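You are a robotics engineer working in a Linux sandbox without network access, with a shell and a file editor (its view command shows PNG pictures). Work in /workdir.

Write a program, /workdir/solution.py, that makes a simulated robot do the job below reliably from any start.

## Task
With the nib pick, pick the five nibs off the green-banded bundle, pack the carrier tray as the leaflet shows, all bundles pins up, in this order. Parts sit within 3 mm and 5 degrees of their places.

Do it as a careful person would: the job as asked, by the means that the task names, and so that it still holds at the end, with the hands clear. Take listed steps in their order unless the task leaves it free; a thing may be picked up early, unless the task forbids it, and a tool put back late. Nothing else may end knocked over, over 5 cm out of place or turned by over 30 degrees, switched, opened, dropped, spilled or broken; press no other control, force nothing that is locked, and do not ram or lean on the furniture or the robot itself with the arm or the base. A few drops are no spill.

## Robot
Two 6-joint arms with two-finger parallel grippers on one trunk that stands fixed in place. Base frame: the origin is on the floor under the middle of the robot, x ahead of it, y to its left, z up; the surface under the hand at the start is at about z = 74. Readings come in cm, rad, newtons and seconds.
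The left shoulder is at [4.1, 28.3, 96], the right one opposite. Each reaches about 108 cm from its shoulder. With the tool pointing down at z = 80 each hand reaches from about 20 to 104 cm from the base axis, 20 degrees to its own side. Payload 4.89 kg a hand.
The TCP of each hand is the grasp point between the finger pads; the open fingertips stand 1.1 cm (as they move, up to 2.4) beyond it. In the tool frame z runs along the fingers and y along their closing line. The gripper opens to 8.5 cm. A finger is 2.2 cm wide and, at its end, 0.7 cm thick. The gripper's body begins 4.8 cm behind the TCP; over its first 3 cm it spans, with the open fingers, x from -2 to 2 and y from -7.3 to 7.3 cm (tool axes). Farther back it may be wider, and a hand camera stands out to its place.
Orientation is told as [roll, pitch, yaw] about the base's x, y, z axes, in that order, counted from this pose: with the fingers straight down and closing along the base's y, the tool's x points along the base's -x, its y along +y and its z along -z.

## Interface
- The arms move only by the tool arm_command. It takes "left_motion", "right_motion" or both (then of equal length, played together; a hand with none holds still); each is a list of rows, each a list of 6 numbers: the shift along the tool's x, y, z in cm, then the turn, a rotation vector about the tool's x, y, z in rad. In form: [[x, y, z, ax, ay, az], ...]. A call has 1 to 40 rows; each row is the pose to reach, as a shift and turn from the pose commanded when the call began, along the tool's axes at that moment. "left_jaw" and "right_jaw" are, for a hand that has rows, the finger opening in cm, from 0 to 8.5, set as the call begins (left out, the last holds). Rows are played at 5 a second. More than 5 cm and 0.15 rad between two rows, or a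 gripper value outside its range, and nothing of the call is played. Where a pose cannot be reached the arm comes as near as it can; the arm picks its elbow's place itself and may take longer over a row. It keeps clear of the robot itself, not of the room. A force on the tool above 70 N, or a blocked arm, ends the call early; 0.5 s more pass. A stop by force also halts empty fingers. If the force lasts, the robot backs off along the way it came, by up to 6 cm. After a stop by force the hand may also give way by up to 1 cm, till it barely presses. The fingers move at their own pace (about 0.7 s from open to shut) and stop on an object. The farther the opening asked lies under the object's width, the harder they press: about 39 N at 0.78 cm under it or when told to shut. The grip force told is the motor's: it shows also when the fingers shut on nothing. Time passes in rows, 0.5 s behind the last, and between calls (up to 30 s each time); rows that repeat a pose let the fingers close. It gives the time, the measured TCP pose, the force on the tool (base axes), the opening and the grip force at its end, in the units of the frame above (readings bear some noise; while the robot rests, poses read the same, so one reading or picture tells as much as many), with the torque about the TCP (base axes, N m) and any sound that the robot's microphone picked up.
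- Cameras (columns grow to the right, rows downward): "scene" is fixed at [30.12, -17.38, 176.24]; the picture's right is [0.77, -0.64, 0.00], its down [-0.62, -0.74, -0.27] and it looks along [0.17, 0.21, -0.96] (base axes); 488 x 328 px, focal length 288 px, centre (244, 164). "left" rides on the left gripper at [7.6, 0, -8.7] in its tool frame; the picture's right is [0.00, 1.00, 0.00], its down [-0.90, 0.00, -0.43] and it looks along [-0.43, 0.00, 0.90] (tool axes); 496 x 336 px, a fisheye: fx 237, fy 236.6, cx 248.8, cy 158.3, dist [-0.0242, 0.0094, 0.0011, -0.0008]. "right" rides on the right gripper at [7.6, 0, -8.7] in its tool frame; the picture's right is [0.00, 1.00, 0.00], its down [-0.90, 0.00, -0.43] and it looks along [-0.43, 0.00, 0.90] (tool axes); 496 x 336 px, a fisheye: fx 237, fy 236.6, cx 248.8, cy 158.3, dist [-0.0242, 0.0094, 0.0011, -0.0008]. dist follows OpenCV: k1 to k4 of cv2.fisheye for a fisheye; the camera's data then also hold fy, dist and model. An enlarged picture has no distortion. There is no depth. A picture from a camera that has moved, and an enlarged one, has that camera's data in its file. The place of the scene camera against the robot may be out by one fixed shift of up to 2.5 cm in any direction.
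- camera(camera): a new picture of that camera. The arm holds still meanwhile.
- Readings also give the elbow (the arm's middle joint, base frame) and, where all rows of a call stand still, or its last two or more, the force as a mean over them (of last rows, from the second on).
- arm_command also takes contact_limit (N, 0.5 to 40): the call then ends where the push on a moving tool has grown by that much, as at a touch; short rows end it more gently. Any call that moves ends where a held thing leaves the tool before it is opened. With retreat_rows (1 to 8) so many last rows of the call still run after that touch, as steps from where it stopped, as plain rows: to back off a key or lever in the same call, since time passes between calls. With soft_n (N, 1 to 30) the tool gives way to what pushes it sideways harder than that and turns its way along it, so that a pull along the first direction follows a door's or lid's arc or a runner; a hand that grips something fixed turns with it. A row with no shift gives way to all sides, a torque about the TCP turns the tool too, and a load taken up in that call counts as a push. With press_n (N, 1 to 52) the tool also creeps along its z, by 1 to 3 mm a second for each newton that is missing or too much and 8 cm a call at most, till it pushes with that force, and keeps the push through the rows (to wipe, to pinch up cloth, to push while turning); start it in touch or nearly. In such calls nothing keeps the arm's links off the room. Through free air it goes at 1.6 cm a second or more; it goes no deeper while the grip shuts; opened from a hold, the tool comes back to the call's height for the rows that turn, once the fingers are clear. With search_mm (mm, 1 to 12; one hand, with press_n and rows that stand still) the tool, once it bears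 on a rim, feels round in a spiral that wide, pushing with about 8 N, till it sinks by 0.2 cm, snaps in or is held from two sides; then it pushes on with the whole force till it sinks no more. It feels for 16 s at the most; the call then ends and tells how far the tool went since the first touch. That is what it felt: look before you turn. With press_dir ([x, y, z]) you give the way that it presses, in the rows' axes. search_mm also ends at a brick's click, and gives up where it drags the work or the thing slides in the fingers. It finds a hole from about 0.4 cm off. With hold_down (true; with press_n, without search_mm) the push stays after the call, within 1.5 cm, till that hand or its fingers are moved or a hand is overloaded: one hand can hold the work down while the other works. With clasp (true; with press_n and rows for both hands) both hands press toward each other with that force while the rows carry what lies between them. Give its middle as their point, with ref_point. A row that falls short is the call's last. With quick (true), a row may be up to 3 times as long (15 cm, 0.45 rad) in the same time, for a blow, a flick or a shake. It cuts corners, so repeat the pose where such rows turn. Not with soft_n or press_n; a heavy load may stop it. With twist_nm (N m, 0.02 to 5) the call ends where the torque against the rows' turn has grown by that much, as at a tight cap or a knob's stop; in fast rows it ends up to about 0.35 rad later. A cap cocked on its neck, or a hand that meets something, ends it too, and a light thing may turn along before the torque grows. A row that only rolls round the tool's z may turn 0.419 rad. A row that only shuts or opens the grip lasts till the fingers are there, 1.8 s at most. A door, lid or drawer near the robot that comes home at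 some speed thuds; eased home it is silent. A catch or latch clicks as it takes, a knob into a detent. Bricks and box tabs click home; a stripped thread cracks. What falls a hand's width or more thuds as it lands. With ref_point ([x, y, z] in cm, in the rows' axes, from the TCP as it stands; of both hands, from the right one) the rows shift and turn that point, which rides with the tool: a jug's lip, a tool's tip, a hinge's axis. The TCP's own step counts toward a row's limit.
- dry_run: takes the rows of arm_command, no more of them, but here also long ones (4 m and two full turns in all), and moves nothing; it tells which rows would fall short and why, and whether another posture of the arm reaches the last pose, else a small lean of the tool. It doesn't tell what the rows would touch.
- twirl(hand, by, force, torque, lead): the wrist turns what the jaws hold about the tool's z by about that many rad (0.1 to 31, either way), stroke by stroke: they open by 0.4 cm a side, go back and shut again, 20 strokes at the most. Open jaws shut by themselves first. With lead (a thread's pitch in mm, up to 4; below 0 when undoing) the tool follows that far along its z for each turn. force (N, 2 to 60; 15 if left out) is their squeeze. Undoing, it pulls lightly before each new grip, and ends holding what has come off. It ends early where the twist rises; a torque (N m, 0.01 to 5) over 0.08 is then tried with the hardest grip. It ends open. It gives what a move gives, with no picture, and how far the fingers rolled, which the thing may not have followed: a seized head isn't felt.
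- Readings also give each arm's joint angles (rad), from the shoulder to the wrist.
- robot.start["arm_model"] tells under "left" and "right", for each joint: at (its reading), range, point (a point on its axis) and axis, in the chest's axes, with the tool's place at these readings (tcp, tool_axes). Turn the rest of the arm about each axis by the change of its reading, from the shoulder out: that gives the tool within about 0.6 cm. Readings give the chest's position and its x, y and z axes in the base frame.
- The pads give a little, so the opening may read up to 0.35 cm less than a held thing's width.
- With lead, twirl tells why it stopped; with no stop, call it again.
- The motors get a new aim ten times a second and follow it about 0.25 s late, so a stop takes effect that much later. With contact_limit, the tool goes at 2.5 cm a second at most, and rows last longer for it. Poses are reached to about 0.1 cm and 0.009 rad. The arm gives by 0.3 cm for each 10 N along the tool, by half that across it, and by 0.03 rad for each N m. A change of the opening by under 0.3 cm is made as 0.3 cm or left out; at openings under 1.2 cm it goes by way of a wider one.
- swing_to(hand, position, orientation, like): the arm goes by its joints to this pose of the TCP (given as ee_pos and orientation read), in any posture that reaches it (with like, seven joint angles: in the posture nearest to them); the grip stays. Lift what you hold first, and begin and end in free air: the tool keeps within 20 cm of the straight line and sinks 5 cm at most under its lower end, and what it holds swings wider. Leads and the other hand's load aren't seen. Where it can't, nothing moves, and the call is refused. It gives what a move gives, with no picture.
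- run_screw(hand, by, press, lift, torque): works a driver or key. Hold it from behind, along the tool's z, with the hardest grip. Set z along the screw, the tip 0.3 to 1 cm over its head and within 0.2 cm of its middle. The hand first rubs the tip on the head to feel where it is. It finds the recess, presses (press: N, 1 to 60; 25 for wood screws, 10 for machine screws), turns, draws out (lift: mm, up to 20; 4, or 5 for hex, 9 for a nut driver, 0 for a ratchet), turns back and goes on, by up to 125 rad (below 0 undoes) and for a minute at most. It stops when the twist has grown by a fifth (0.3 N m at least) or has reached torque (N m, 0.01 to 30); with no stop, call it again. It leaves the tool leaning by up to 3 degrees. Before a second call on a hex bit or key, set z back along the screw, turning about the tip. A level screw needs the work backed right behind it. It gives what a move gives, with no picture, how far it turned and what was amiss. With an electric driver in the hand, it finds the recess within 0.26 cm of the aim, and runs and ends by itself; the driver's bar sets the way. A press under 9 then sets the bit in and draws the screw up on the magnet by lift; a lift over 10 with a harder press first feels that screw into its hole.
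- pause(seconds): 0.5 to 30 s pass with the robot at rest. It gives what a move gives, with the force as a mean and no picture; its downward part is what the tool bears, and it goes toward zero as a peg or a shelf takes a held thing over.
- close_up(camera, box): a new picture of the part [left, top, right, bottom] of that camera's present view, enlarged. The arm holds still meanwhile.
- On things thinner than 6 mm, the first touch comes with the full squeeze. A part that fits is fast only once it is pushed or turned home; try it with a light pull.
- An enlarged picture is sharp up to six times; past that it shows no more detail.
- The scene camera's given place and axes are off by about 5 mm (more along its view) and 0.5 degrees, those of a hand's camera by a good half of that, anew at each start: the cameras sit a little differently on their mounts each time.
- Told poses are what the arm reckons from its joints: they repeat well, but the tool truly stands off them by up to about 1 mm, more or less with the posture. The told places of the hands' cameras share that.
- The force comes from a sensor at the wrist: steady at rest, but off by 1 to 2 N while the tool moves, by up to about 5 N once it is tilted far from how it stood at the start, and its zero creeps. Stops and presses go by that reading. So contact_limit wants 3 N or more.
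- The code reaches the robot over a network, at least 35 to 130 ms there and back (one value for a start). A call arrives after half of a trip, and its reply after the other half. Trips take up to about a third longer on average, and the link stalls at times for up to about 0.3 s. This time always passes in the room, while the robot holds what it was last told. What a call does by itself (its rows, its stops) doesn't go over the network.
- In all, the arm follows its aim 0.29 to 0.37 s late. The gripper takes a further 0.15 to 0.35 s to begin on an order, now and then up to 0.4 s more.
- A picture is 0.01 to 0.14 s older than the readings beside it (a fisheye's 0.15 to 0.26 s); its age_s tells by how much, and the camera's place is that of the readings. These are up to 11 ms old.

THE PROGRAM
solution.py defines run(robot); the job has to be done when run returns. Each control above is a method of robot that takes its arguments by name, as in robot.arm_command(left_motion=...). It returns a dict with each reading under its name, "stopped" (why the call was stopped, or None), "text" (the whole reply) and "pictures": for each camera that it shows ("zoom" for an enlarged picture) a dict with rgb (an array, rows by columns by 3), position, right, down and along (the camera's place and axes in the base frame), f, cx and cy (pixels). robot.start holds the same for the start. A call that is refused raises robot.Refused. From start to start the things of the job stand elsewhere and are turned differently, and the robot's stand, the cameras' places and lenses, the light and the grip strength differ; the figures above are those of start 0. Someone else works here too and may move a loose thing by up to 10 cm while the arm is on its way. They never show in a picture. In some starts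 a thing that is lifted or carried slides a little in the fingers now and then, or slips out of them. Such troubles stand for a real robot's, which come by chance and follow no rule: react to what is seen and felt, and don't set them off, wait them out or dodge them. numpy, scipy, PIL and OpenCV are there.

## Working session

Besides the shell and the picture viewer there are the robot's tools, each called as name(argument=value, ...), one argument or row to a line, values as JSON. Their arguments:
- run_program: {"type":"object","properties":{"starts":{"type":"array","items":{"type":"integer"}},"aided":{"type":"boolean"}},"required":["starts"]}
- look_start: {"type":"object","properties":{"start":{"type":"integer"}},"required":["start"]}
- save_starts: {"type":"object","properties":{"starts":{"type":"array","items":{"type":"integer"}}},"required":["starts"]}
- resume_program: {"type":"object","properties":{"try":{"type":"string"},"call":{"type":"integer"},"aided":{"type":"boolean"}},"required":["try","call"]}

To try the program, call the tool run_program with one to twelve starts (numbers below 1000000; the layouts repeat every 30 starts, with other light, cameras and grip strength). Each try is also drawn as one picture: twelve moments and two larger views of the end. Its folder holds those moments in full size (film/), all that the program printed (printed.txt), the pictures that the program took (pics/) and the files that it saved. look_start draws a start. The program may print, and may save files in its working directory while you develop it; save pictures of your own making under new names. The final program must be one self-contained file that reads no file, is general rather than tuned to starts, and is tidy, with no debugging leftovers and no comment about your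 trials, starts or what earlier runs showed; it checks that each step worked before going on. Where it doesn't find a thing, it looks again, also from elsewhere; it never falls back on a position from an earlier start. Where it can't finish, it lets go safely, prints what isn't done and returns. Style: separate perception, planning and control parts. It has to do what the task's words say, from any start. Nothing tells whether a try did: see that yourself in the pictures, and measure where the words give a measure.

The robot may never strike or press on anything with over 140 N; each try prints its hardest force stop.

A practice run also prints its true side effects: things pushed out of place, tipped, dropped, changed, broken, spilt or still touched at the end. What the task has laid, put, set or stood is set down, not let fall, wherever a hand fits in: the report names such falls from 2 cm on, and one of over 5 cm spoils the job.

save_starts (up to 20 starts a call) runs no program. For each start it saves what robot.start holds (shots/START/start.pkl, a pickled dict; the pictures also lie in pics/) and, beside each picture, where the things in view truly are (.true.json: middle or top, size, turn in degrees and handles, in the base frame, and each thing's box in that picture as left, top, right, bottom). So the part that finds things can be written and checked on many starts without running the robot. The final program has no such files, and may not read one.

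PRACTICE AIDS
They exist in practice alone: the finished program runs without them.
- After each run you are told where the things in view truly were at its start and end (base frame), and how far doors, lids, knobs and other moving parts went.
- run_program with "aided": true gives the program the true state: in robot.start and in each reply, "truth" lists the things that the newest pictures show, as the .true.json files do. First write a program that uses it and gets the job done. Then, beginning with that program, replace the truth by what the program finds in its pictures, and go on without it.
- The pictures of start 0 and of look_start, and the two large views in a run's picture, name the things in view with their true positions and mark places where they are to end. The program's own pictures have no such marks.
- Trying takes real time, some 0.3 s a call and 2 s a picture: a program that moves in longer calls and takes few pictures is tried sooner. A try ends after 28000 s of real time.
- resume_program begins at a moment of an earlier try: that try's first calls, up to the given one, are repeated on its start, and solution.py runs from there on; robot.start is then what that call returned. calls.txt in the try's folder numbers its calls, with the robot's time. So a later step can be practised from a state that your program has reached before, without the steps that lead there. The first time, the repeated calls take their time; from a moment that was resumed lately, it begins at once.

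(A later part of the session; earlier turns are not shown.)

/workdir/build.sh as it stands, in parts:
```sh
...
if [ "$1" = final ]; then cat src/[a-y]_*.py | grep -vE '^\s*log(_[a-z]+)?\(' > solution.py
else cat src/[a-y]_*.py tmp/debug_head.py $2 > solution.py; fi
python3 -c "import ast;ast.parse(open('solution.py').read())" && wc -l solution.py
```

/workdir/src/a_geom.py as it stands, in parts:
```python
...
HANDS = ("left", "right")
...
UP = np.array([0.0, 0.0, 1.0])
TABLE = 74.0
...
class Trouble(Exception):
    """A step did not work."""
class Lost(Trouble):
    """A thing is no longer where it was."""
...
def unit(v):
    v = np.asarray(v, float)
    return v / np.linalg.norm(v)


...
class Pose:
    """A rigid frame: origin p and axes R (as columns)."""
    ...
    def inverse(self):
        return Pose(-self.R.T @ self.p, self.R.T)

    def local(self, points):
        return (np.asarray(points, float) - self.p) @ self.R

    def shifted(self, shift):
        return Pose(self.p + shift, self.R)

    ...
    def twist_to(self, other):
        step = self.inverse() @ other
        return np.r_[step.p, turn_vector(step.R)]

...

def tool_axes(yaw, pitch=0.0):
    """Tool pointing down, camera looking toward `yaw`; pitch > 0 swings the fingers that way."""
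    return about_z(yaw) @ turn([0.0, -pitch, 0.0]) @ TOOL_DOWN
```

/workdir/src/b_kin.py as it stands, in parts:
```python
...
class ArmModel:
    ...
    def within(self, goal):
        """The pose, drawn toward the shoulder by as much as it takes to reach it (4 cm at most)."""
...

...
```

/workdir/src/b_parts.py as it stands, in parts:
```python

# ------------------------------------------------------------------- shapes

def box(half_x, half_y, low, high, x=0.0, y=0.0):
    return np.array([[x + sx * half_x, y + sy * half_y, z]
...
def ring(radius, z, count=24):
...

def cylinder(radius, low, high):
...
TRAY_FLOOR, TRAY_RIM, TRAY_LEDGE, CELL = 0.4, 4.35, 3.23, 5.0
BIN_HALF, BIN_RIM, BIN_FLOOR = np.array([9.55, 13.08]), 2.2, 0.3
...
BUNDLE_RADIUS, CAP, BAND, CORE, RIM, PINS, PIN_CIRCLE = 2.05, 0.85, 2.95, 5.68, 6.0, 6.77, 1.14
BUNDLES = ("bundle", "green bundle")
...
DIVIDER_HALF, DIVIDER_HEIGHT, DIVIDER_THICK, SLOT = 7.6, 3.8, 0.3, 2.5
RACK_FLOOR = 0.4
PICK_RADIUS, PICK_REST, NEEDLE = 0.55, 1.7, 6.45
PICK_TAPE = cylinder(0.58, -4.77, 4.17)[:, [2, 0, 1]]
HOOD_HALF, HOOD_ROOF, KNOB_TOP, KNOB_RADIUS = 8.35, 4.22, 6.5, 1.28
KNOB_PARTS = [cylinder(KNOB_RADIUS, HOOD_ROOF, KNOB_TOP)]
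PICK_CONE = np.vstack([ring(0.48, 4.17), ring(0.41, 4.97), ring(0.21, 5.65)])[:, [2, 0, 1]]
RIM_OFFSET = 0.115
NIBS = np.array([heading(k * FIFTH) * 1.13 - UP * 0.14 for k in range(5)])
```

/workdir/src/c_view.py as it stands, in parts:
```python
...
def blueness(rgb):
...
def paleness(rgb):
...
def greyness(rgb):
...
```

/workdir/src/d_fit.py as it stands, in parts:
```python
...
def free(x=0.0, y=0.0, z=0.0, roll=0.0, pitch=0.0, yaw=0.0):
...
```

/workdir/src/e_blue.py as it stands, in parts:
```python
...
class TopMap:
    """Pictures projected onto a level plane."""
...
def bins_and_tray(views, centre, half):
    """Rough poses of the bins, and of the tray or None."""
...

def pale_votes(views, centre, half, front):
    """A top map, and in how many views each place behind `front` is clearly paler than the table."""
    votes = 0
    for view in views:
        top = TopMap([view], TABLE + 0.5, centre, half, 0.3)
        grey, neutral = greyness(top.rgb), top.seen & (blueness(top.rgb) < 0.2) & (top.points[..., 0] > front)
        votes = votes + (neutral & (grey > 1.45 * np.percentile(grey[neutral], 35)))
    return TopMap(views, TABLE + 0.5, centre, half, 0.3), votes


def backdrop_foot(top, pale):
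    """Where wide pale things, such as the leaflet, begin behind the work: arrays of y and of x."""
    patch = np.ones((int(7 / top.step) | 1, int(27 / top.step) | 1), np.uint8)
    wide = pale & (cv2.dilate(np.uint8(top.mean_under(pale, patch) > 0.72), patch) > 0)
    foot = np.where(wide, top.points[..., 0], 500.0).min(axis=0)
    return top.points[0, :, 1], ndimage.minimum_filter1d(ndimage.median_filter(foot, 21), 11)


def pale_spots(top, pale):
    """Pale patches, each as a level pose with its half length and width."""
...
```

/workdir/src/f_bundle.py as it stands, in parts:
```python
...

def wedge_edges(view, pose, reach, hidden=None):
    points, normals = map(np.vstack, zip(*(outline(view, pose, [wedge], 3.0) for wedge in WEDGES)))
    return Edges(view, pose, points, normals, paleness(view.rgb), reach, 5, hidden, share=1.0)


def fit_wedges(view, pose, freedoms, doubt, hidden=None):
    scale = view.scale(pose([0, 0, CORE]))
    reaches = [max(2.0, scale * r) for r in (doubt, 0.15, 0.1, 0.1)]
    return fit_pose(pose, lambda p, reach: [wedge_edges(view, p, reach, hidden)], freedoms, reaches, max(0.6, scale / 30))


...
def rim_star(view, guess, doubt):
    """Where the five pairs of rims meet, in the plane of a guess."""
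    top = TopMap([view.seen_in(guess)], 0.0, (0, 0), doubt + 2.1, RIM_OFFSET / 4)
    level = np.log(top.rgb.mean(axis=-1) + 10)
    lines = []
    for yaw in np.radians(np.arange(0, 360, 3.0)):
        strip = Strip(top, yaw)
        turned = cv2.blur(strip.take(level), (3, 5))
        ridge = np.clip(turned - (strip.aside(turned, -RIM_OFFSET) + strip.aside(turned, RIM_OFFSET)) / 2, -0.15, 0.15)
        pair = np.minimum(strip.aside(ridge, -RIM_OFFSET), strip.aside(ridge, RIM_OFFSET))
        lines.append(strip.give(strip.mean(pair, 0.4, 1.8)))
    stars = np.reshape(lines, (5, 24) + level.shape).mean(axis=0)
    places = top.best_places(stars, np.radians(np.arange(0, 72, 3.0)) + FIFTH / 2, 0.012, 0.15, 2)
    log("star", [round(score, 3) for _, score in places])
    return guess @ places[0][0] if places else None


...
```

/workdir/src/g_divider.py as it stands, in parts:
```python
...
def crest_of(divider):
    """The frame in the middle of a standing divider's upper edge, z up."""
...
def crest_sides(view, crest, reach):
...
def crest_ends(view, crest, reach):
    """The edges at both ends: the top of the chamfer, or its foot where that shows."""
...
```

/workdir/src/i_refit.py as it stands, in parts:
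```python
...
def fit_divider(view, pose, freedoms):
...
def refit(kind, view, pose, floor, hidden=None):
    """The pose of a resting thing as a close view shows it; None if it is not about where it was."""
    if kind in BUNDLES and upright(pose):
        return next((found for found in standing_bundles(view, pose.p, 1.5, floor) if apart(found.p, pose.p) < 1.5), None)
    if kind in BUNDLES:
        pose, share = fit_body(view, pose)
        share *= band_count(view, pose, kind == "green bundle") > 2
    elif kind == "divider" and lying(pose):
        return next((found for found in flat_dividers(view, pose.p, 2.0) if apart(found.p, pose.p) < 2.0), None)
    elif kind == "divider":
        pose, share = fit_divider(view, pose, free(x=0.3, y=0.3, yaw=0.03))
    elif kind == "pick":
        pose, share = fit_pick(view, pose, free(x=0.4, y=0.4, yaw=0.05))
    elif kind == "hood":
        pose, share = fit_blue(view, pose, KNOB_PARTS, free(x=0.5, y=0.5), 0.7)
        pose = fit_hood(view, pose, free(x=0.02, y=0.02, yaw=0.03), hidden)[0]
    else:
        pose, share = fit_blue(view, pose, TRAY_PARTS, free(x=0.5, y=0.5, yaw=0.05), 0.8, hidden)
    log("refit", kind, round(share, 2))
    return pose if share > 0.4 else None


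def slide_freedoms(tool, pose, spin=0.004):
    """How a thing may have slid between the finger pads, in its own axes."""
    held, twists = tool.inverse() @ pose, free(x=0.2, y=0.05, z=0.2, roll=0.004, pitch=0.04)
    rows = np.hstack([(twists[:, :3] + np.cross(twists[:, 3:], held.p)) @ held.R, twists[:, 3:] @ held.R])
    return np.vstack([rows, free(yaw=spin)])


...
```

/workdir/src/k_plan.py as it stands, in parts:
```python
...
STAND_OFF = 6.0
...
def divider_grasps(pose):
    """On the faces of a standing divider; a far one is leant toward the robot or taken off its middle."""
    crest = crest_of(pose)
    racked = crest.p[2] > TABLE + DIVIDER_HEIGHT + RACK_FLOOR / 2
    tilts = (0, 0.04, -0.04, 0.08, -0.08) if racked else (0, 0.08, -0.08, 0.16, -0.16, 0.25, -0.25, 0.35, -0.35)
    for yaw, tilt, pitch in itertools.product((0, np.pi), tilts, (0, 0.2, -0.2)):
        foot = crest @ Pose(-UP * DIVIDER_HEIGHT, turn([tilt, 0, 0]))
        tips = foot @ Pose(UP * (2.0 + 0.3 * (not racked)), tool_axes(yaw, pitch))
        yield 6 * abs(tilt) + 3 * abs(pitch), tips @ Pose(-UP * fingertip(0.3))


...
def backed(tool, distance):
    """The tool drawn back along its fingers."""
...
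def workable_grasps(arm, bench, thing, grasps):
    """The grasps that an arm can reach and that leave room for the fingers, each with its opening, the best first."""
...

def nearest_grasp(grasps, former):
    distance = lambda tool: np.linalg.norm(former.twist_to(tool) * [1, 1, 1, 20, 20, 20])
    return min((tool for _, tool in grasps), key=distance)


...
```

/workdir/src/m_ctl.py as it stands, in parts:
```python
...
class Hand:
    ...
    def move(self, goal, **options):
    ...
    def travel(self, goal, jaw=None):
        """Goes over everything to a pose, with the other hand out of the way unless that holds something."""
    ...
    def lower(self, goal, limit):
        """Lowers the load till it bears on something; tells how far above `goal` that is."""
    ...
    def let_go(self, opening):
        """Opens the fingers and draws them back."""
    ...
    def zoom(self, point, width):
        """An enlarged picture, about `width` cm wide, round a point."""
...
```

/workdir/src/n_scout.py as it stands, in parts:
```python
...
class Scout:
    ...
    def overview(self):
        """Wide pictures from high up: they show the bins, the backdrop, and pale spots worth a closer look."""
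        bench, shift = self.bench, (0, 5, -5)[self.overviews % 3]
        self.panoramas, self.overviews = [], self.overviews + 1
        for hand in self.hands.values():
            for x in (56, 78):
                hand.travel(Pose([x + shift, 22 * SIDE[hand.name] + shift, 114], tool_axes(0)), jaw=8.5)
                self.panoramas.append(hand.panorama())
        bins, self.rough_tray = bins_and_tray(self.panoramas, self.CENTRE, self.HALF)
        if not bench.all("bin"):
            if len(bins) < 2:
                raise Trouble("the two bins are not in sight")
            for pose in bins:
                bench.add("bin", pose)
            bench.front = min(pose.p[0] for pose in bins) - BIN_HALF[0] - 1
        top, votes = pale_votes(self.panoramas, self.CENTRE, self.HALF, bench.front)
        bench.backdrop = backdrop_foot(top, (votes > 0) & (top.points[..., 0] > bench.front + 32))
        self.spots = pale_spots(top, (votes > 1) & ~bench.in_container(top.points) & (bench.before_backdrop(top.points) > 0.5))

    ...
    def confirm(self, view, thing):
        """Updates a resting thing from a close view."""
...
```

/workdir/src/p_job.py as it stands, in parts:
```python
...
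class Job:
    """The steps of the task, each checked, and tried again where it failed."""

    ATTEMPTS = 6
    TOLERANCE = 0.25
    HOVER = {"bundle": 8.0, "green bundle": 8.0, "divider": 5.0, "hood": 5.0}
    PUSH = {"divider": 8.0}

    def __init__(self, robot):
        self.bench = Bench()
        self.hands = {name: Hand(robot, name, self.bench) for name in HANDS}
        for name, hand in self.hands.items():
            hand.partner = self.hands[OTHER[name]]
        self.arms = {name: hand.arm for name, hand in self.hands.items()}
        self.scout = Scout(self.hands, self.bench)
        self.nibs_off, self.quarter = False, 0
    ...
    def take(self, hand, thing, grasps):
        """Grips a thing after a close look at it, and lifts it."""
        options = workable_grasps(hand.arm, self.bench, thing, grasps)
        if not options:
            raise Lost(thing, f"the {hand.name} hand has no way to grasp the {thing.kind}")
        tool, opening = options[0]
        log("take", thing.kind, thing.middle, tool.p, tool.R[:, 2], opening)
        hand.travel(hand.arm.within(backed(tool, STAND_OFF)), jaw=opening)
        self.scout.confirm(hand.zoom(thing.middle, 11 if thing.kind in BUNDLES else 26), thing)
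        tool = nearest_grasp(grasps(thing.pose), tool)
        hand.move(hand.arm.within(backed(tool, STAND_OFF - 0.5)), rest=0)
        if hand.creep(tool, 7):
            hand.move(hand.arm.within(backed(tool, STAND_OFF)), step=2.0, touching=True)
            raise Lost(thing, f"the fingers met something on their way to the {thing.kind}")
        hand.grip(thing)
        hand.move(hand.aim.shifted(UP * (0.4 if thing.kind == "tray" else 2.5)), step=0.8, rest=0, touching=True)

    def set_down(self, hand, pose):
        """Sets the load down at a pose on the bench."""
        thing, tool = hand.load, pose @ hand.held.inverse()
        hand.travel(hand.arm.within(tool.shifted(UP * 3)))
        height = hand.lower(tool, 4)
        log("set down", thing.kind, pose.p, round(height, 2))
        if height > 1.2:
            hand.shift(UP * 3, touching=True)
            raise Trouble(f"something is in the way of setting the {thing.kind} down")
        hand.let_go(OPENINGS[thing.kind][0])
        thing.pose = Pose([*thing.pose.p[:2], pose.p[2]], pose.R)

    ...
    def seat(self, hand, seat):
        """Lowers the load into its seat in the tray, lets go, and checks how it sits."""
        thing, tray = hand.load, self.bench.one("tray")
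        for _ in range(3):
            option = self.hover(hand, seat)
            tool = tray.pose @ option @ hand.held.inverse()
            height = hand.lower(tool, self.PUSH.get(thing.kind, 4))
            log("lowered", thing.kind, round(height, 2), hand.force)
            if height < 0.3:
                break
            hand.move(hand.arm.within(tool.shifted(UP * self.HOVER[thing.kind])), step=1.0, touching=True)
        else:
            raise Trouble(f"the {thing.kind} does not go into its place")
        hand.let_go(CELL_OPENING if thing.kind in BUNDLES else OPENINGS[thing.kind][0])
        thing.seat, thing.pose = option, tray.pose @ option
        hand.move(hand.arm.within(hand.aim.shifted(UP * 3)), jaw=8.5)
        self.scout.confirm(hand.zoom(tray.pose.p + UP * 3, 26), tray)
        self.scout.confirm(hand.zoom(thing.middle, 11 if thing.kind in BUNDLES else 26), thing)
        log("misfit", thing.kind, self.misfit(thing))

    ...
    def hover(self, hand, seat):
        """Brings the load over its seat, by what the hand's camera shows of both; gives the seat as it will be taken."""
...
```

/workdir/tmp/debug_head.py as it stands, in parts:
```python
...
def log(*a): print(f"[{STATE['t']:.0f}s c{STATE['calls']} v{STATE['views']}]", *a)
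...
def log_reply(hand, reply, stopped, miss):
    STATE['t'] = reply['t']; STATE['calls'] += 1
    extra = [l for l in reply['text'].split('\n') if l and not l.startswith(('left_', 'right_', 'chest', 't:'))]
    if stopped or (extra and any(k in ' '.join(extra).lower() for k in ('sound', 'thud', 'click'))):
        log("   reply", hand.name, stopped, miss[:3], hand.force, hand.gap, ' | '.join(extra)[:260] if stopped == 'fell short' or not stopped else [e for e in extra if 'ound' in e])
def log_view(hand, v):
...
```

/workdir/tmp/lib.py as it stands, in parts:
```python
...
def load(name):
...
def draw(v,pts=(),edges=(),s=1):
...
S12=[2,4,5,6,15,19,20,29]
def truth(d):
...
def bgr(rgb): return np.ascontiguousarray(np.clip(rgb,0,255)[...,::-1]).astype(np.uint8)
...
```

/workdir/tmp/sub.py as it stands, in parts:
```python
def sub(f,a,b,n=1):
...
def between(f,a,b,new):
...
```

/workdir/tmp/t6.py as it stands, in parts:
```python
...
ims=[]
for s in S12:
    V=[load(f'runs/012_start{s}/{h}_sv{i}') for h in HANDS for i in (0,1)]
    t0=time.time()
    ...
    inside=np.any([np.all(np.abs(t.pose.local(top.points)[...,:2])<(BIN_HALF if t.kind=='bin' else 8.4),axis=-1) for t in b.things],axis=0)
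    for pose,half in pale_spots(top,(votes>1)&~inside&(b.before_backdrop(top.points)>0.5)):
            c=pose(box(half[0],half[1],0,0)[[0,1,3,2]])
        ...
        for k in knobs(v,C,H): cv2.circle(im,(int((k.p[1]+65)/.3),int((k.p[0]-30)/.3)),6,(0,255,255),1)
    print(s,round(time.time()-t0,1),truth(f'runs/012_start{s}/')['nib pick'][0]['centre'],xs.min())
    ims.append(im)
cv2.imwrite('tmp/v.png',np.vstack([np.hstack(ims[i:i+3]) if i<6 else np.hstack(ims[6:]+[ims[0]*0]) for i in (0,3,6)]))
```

View /workdir/tmp/v.png

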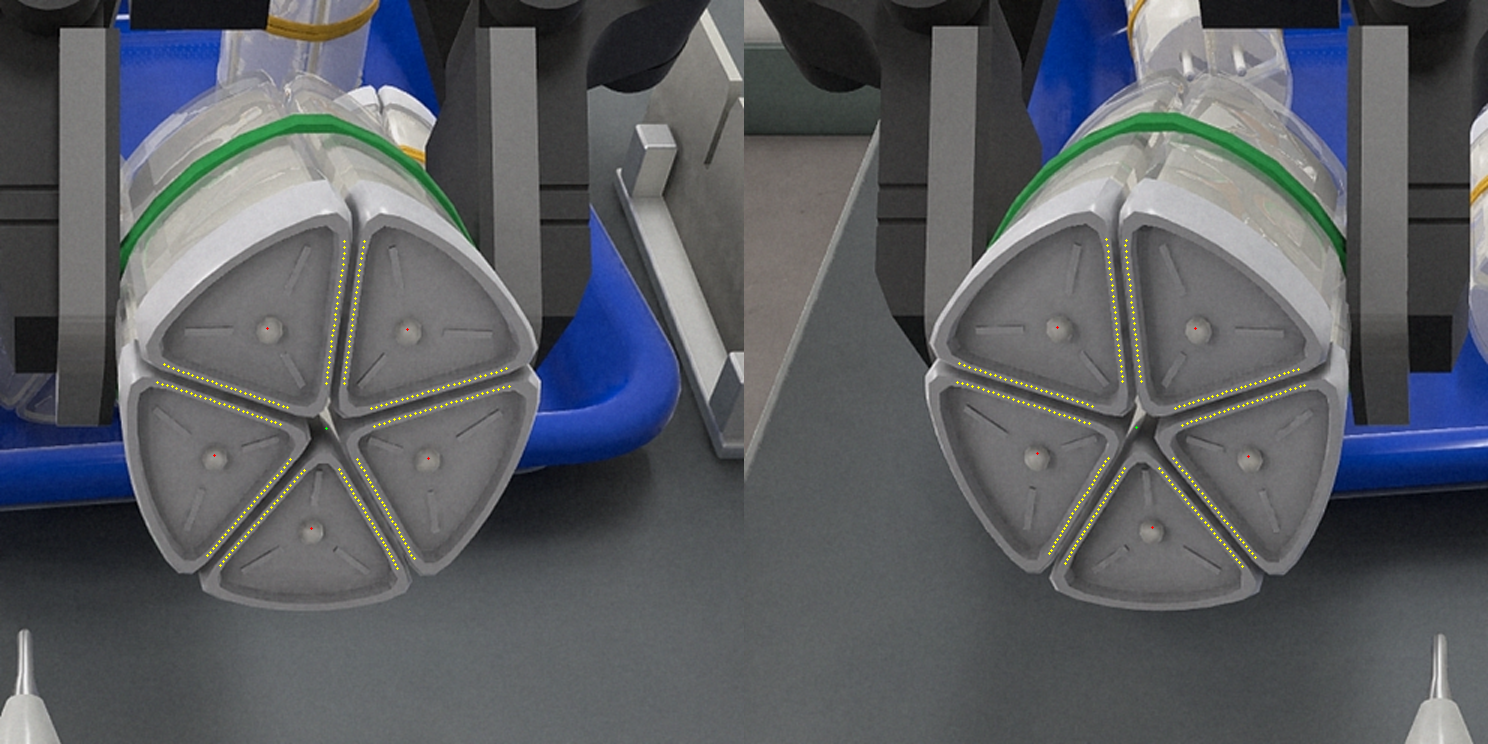

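```bash
cd /workdir && sed -i 's/^RIM_OFFSET = 0.115/RIM_OFFSET = 0.095/' src/b_parts.py && sed -i 's/RIM_OFFSET \/ 4)/RIM_OFFSET \/ 3)/' src/f_bundle.py && python3 tmp/t7.py
```

```text
star [0.115, 0.052]
star [0.113, 0.048]
cap share 1.0
   [52.761  0.618 87.719] [ 0.007 -0.967  0.256] [11.392 12.256 11.815 11.192 11.424] 0.5002288818359375
star [0.117, 0.041]
star [0.118, 0.037]
cap share 1.0
   [52.774  0.606 87.724] [ 0.007 -0.967  0.254] [ 0.456 11.902 10.12  12.404 11.386] 0.46973514556884766
star [0.138, 0.037]
star [0.126, 0.042]
cap share 1.0
   [52.767  0.637 87.699] [ 0.005 -0.967  0.255] [ 0.499  0.553 10.248 12.102 11.305] 0.4254722595214844
star [0.103, 0.037]
star [0.114, 0.052]
cap share 0.97
   [52.756  0.668 87.701] [ 0.001 -0.966  0.258] [ 0.422  0.475 10.104 12.268 11.73 ] 0.45238685607910156
star [0.101, 0.049]
star [0.109, 0.031]
cap share 0.98
   [52.754  0.593 87.728] [ 0.002 -0.966  0.258] [ 0.473  0.509 11.234 11.798 12.233] 0.5119035243988037
star [0.129, 0.037]
star [0.113, 0.048]
cap share 1.0
   [52.766  0.647 87.686] [ 0.005 -0.967  0.254] [ 0.463  0.497 10.818 10.674 11.573] 0.47468066215515137
star [0.077, 0.047]
star [0.093, 0.033]
cap share 0.9
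   [52.751  0.629 87.703] [-0.011 -0.966  0.259] [0.424 0.554 0.664 0.489 0.369] 0.47919201850891113
[47.95  -6.163 75.539] [47.953 -6.163 75.346] [ 47.892 -12.277  93.333]
2 [ 0.025 -0.05  -0.126] [-4.311  0.158 24.4  ]
4 [ 0.079  0.008 -0.085] [-4.301  0.287 23.727]
5 [ 0.057 -0.077 -0.037] [-4.621 -0.049 24.261]
6 [ 0.03   0.016 -0.154] [-4.334  0.207 23.793]
15 [ 0.08  -0.008 -0.18 ] [-4.185  0.056 23.675]
19 [-0.052 -0.113 -0.121] [-4.265  0.089 23.673]
20 [ 0.174  0.099 -0.825] [-4.487  0.195 23.837]
29 [ 0.015  0.047 -0.193] [-4.306  0.217 24.159]
```

```bash
cd /workdir && cat > tmp/t8.py <<'E'
import sys,time; sys.path.insert(0,'tmp')
from lib import *
V=lambda n: load(f'runs/013_start0/v{n:03d}')
ims=[]
for n in (65,66,68,70):
    v=V(n); d=[t for t in v.things if t[0]=='divider' and (t[5] or n==65)]; d=min(d,key=lambda t:t[1][0]); p=Pose(d[1],d[2]); c=crest_of(p)
    print([(t['centre'],t['yaw'],t['tilt']) for t in v.truth if 'divider' in t['name']][0])
    ims.append(draw(v,[c([[x,y,0] for x in (-7.4,-2.5,2.5,7.4) for y in (-.15,.15)])],[crest_sides(v,c,3),crest_ends(v,c,8)] if n==66 else [],s=2)[:,300:700])
cv2.imwrite('tmp/v.png',np.hstack(ims))
E
python3 tmp/t8.py
```

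```text
([66.9, 24.0, 76.3], -90.0, 0)
([72.5, -3.4, 81.6], 40.0, 0)
([72.8, -3.1, 81.1], 40.0, 8)
([72.9, -3.1, 81.2], 40.0, 15)
```

View /workdir/tmp/v.png

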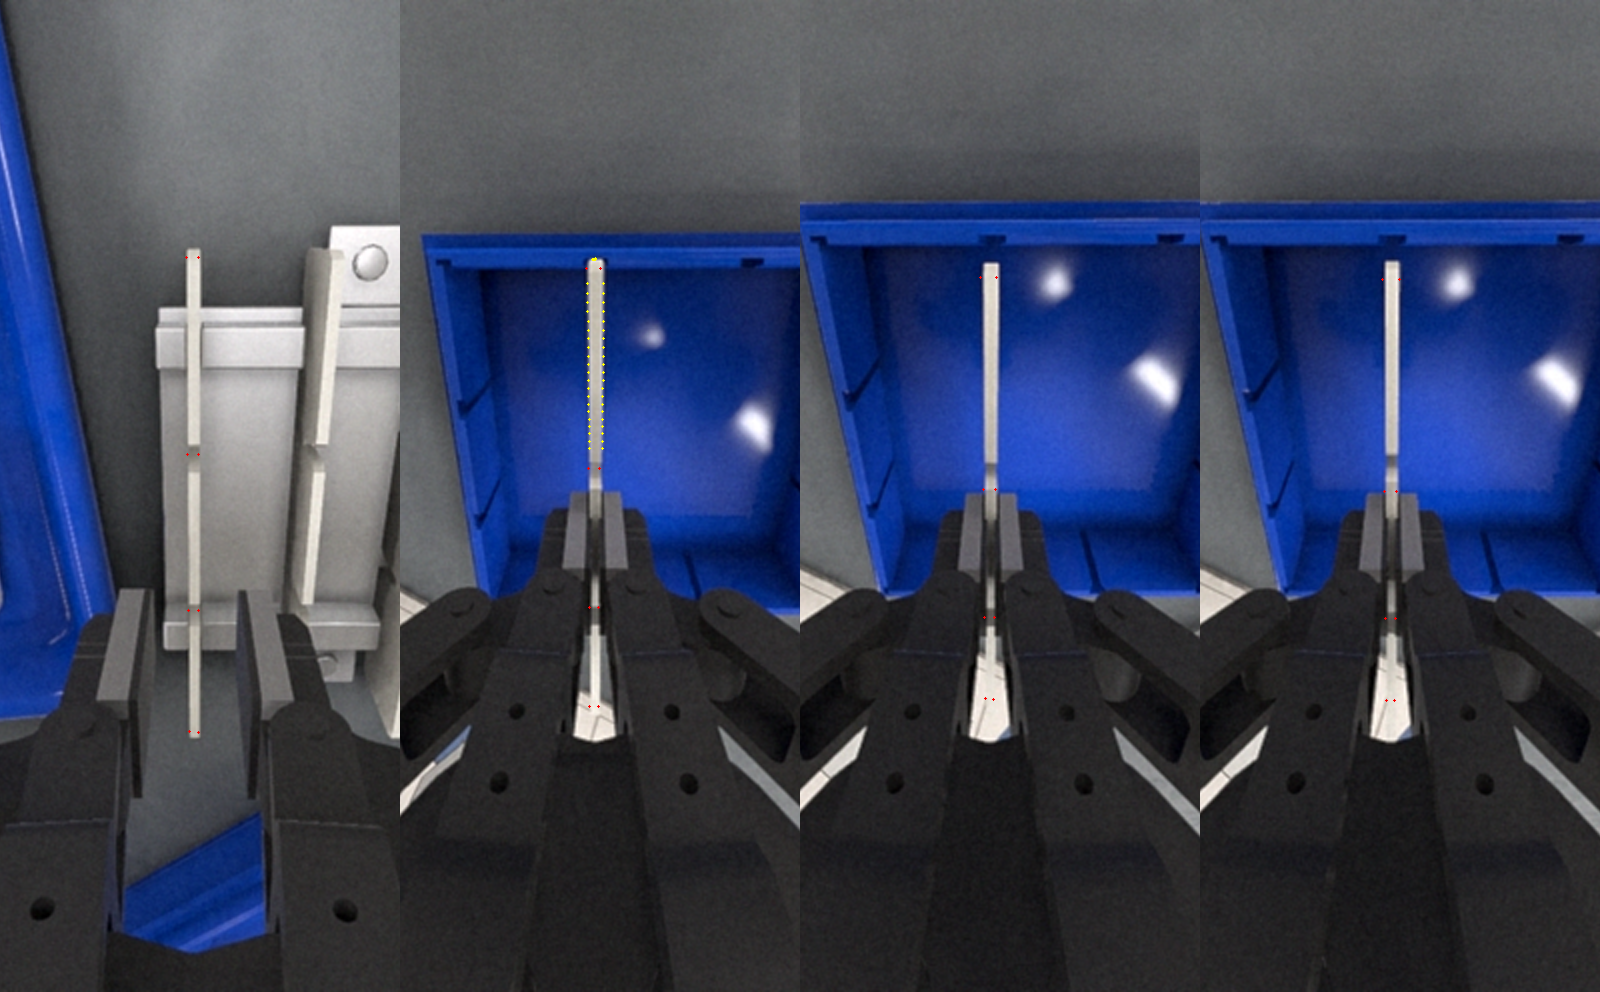

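```bash
cd /workdir && cat > tmp/t8.py <<'E'
import sys,time; sys.path.insert(0,'tmp')
from lib import *
V=[load(f'runs/013_start0/v{n:03d}') for n in (1,2,3,4)]
C,H=np.array([75,0.]),np.array([45,65.])
bins,tray=bins_and_tray(V,C,H); front=min(p.p[0] for p in bins)-BIN_HALF[0]-1
top,votes=pale_votes(V,C,H,front)
im=np.hstack([bgr(top.rgb),np.dstack([(votes*60).astype(np.uint8)]*3)])
cv2.imwrite('tmp/v.png',cv2.resize(im,None,fx=1.8,fy=1.8,interpolation=cv2.INTER_NEAREST))
print([(p.p,h) for p,h in pale_spots(top,votes>1) if p.p[0]<52])
E
python3 tmp/t8.py
```

```text
[(array([46.215,  9.59 , 74.   ]), array([1.626, 2.897])), (array([ 47.994, -28.279,  74.   ]), array([1.395, 1.75 ])), (array([51.  , 22.75, 74.  ]), array([3.45, 1.8 ]))]
```

View /workdir/tmp/v.png

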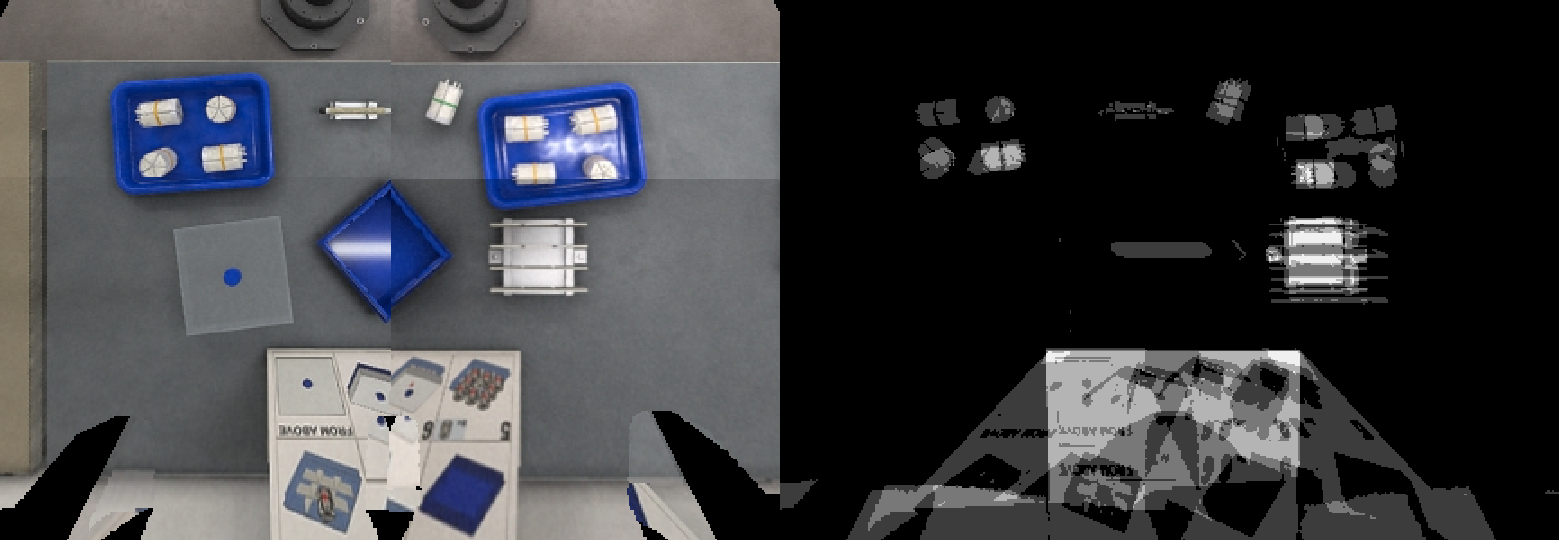

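```bash
cd /workdir && python3 - <<'E'
import sys; sys.path.insert(0,'tmp')
from sub import *
between('e_blue.py','def pale_votes','def backdrop_foot','''def pale_shares(views, centre, half, front):
    """A top map, and in what share of the views each place behind `front` is clearly paler than the table."""
    pale, seen = 0, 0
    for view in views:
        top = TopMap([view], TABLE + 0.5, centre, half, 0.3)
        grey, neutral = greyness(top.rgb), top.seen & (blueness(top.rgb) < 0.2) & (top.points[..., 0] > front)
        pale, seen = pale + (neutral & (grey > 1.38 * np.percentile(grey[neutral], 35))), seen + top.seen
    return TopMap(views, TABLE + 0.5, centre, half, 0.3), pale / np.maximum(seen, 1)


''')
sub('n_scout.py','top, votes = pale_votes(','top, pale = pale_shares(')
sub('n_scout.py','(votes > 0)','(pale > 0)')
sub('n_scout.py','(votes > 1)','(pale >= 0.5)')
sub('tmp/t6.py','pale_votes','pale_shares'); sub('tmp/t6.py','(votes>1)','(votes>=.5)')
sub('tmp/t6.py',"for s in S12:\n    V=[load(f'runs/012_start{s}/{h}_sv{i}') for h in HANDS for i in (0,1)]","for s in S12+[0]:\n    V=[load(f'runs/012_start{s}/{h}_sv{i}') for h in HANDS for i in (0,1)] if s else [load(f'runs/013_start0/v{n:03d}') for n in (1,2,3,4)]")
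sub('tmp/t6.py',"truth(f'runs/012_start{s}/')['nib pick'][0]['centre'],","")
sub('tmp/t6.py'," if i<6 else np.hstack(ims[6:]+[ims[0]*0])","")

sub('b_parts.py','cylinder(0.58, -4.77, 4.17)','cylinder(0.574, -4.74, 4.15)')
sub('b_parts.py','ring(0.48, 4.17), ring(0.41, 4.97), ring(0.21, 5.65)','ring(0.475, 4.15), ring(0.406, 4.94), ring(0.208, 5.62)')
sub('i_refit.py','fit_divider(view, pose, free(x=0.3, y=0.3, yaw=0.03))','fit_divider(view, pose, free(x=0.3, y=0.3, z=0.3, yaw=0.03))')
between('i_refit.py','def slide_freedoms',None,'''def own_axes(tool, pose, twists):
    """Twists about the TCP, told in the axes of a thing in the fingers."""
    held = tool.inverse() @ pose
    return np.hstack([(twists[:, :3] + np.cross(twists[:, 3:], held.p)) @ held.R, twists[:, 3:] @ held.R])


def refit_held(kind, view, held):
    """The pose in the tool frame of a thing in the fingers; None if the view does not show it there.

    One picture tells little about distance and tilt, so these are fitted only once the thing is seen to have slid.
    """
    tool, pose = view.tool, view.tool @ held
    if kind == "divider":
        pose, share = fit_divider(view, pose, free(x=0.2, y=0.05, yaw=0.004))
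    else:
        fit, mark, spin = {"pick": (fit_pick, [NEEDLE, 0, 0], 0.004), "hood": (fit_hood, UP * HOOD_ROOF, 0.03)}.get(
            kind, (fit_wedges, UP * CORE, 0.1))
        sight = unit(held(mark) - tool.local(view.eye.p))
        across = np.array([np.r_[np.cross(sight, [0, 0.2, 0]), 0, 0, 0], [0, 0.05, 0, 0, 0, 0]])
        for twists in (across, free(x=0.2, y=0.05, z=0.2, pitch=0.04)):
            pose, share = fit(view, pose, np.vstack([own_axes(tool, pose, twists), free(yaw=spin)]))
            if share > 0.6 and np.linalg.norm(tool.local(pose(mark)) - held(mark)) < 0.2:
                break
    log("refit_held", kind, round(share, 2))
    return tool.inverse() @ pose if share > 0.4 else None
''')
sub('f_bundle.py','def fit_wedges(view, pose, freedoms, doubt, hidden=None):','def fit_wedges(view, pose, freedoms, doubt=0.3):')
sub('f_bundle.py','wedge_edges(view, p, reach, hidden)','wedge_edges(view, p, reach)')
sub('f_bundle.py','def wedge_edges(view, pose, reach, hidden=None):','def wedge_edges(view, pose, reach):')
sub('f_bundle.py','paleness(view.rgb), reach, 5, hidden, share=1.0)','paleness(view.rgb), reach, 5, share=1.0)')
sub('k_plan.py','racked = crest.p[2] > TABLE + DIVIDER_HEIGHT + RACK_FLOOR / 2','racked = crest.p[2] > TABLE + DIVIDER_HEIGHT + RACK_FLOOR * 0.55')

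between('p_job.py','        options = workable_grasps(hand.arm, self.bench, thing, grasps)','        hand.move(hand.arm.within(backed(tool, STAND_OFF - 0.5))','''        for _ in range(3):
            options = workable_grasps(hand.arm, self.bench, thing, grasps)
            if not options:
                raise Lost(thing, f"the {hand.name} hand has no way to grasp the {thing.kind}")
            planned, opening = options[0]
            log("take", thing.kind, thing.middle, planned.p, planned.R[:, 2], opening)
            hand.travel(hand.arm.within(backed(planned, STAND_OFF)), jaw=opening)
            self.scout.confirm(hand.zoom(thing.middle, 11 if thing.kind in BUNDLES else 26), thing)
            tool = nearest_grasp(grasps(thing.pose), planned)
            if tool and pose_distance(tool, planned) < 0.8:
                break
        else:
            raise Lost(thing, f"the {thing.kind} does not stay put")
''')
between('k_plan.py','def nearest_grasp','\n\n# ------','''def nearest_grasp(grasps, former):
    return min((tool for _, tool in grasps), key=lambda tool: pose_distance(tool, former), default=None)
''')
sub('a_geom.py','def tool_axes','''def pose_distance(a, b):
    """How far two poses lie apart, with 0.1 rad counted as 1 cm."""
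    return float(np.linalg.norm(a.twist_to(b) * [1, 1, 1, 10, 10, 10]))


def tool_axes''')
sub('p_job.py','''    HOVER = {"bundle": 8.0, "green bundle": 8.0, "divider": 5.0, "hood": 5.0}
    PUSH = {"divider": 8.0}
''','''    HOVER = {"bundle": 8.2, "green bundle": 8.2, "divider": 5.6, "hood": 5.4}
    SUNK = {"bundle": 1.5, "green bundle": 1.5, "divider": 1.2, "hood": 0.6}  # what stops lower than this is in its seat
''')
between('p_job.py','        for _ in range(3):\n            option = self.hover','        hand.let_go(CELL','''        option = self.hover(hand, seat)
        tool = tray.pose @ option @ hand.held.inverse()
        height = hand.lower(tool, 6 if thing.kind == "divider" else 4)
        log("lowered", thing.kind, round(height, 2), hand.force)
        if height > self.SUNK[thing.kind]:
            hand.move(hand.arm.within(tool.shifted(UP * self.HOVER[thing.kind])), step=1.0, touching=True)
            raise Trouble(f"the {thing.kind} does not go into its place")
''')
sub('p_job.py','''        height = hand.lower(tool, 4)
''','''        height = hand.lower(tool, 15 if thing.kind == "divider" else 4)
''')
sub('tmp/debug_head.py','''        log("   reply", hand.name, stopped, miss[:3]''','''        log("   reply", hand.name, stopped and stopped.replace("the force on the tool changed by as much as was asked; the commanded pose now lies on the row's line, as far along as the tool got", "CONTACT"), miss[:3]''')
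E
python3 tmp/t6.py; ./build.sh debug
```

```text
2 2.4 107.39999999999999
4 2.3 87.0
5 2.2 101.39999999999999
6 2.3 107.7
15 2.3 97.8
19 2.0 109.5
20 2.6 93.0
29 2.5 90.9
0 2.1 87.9
2131 solution.py
```

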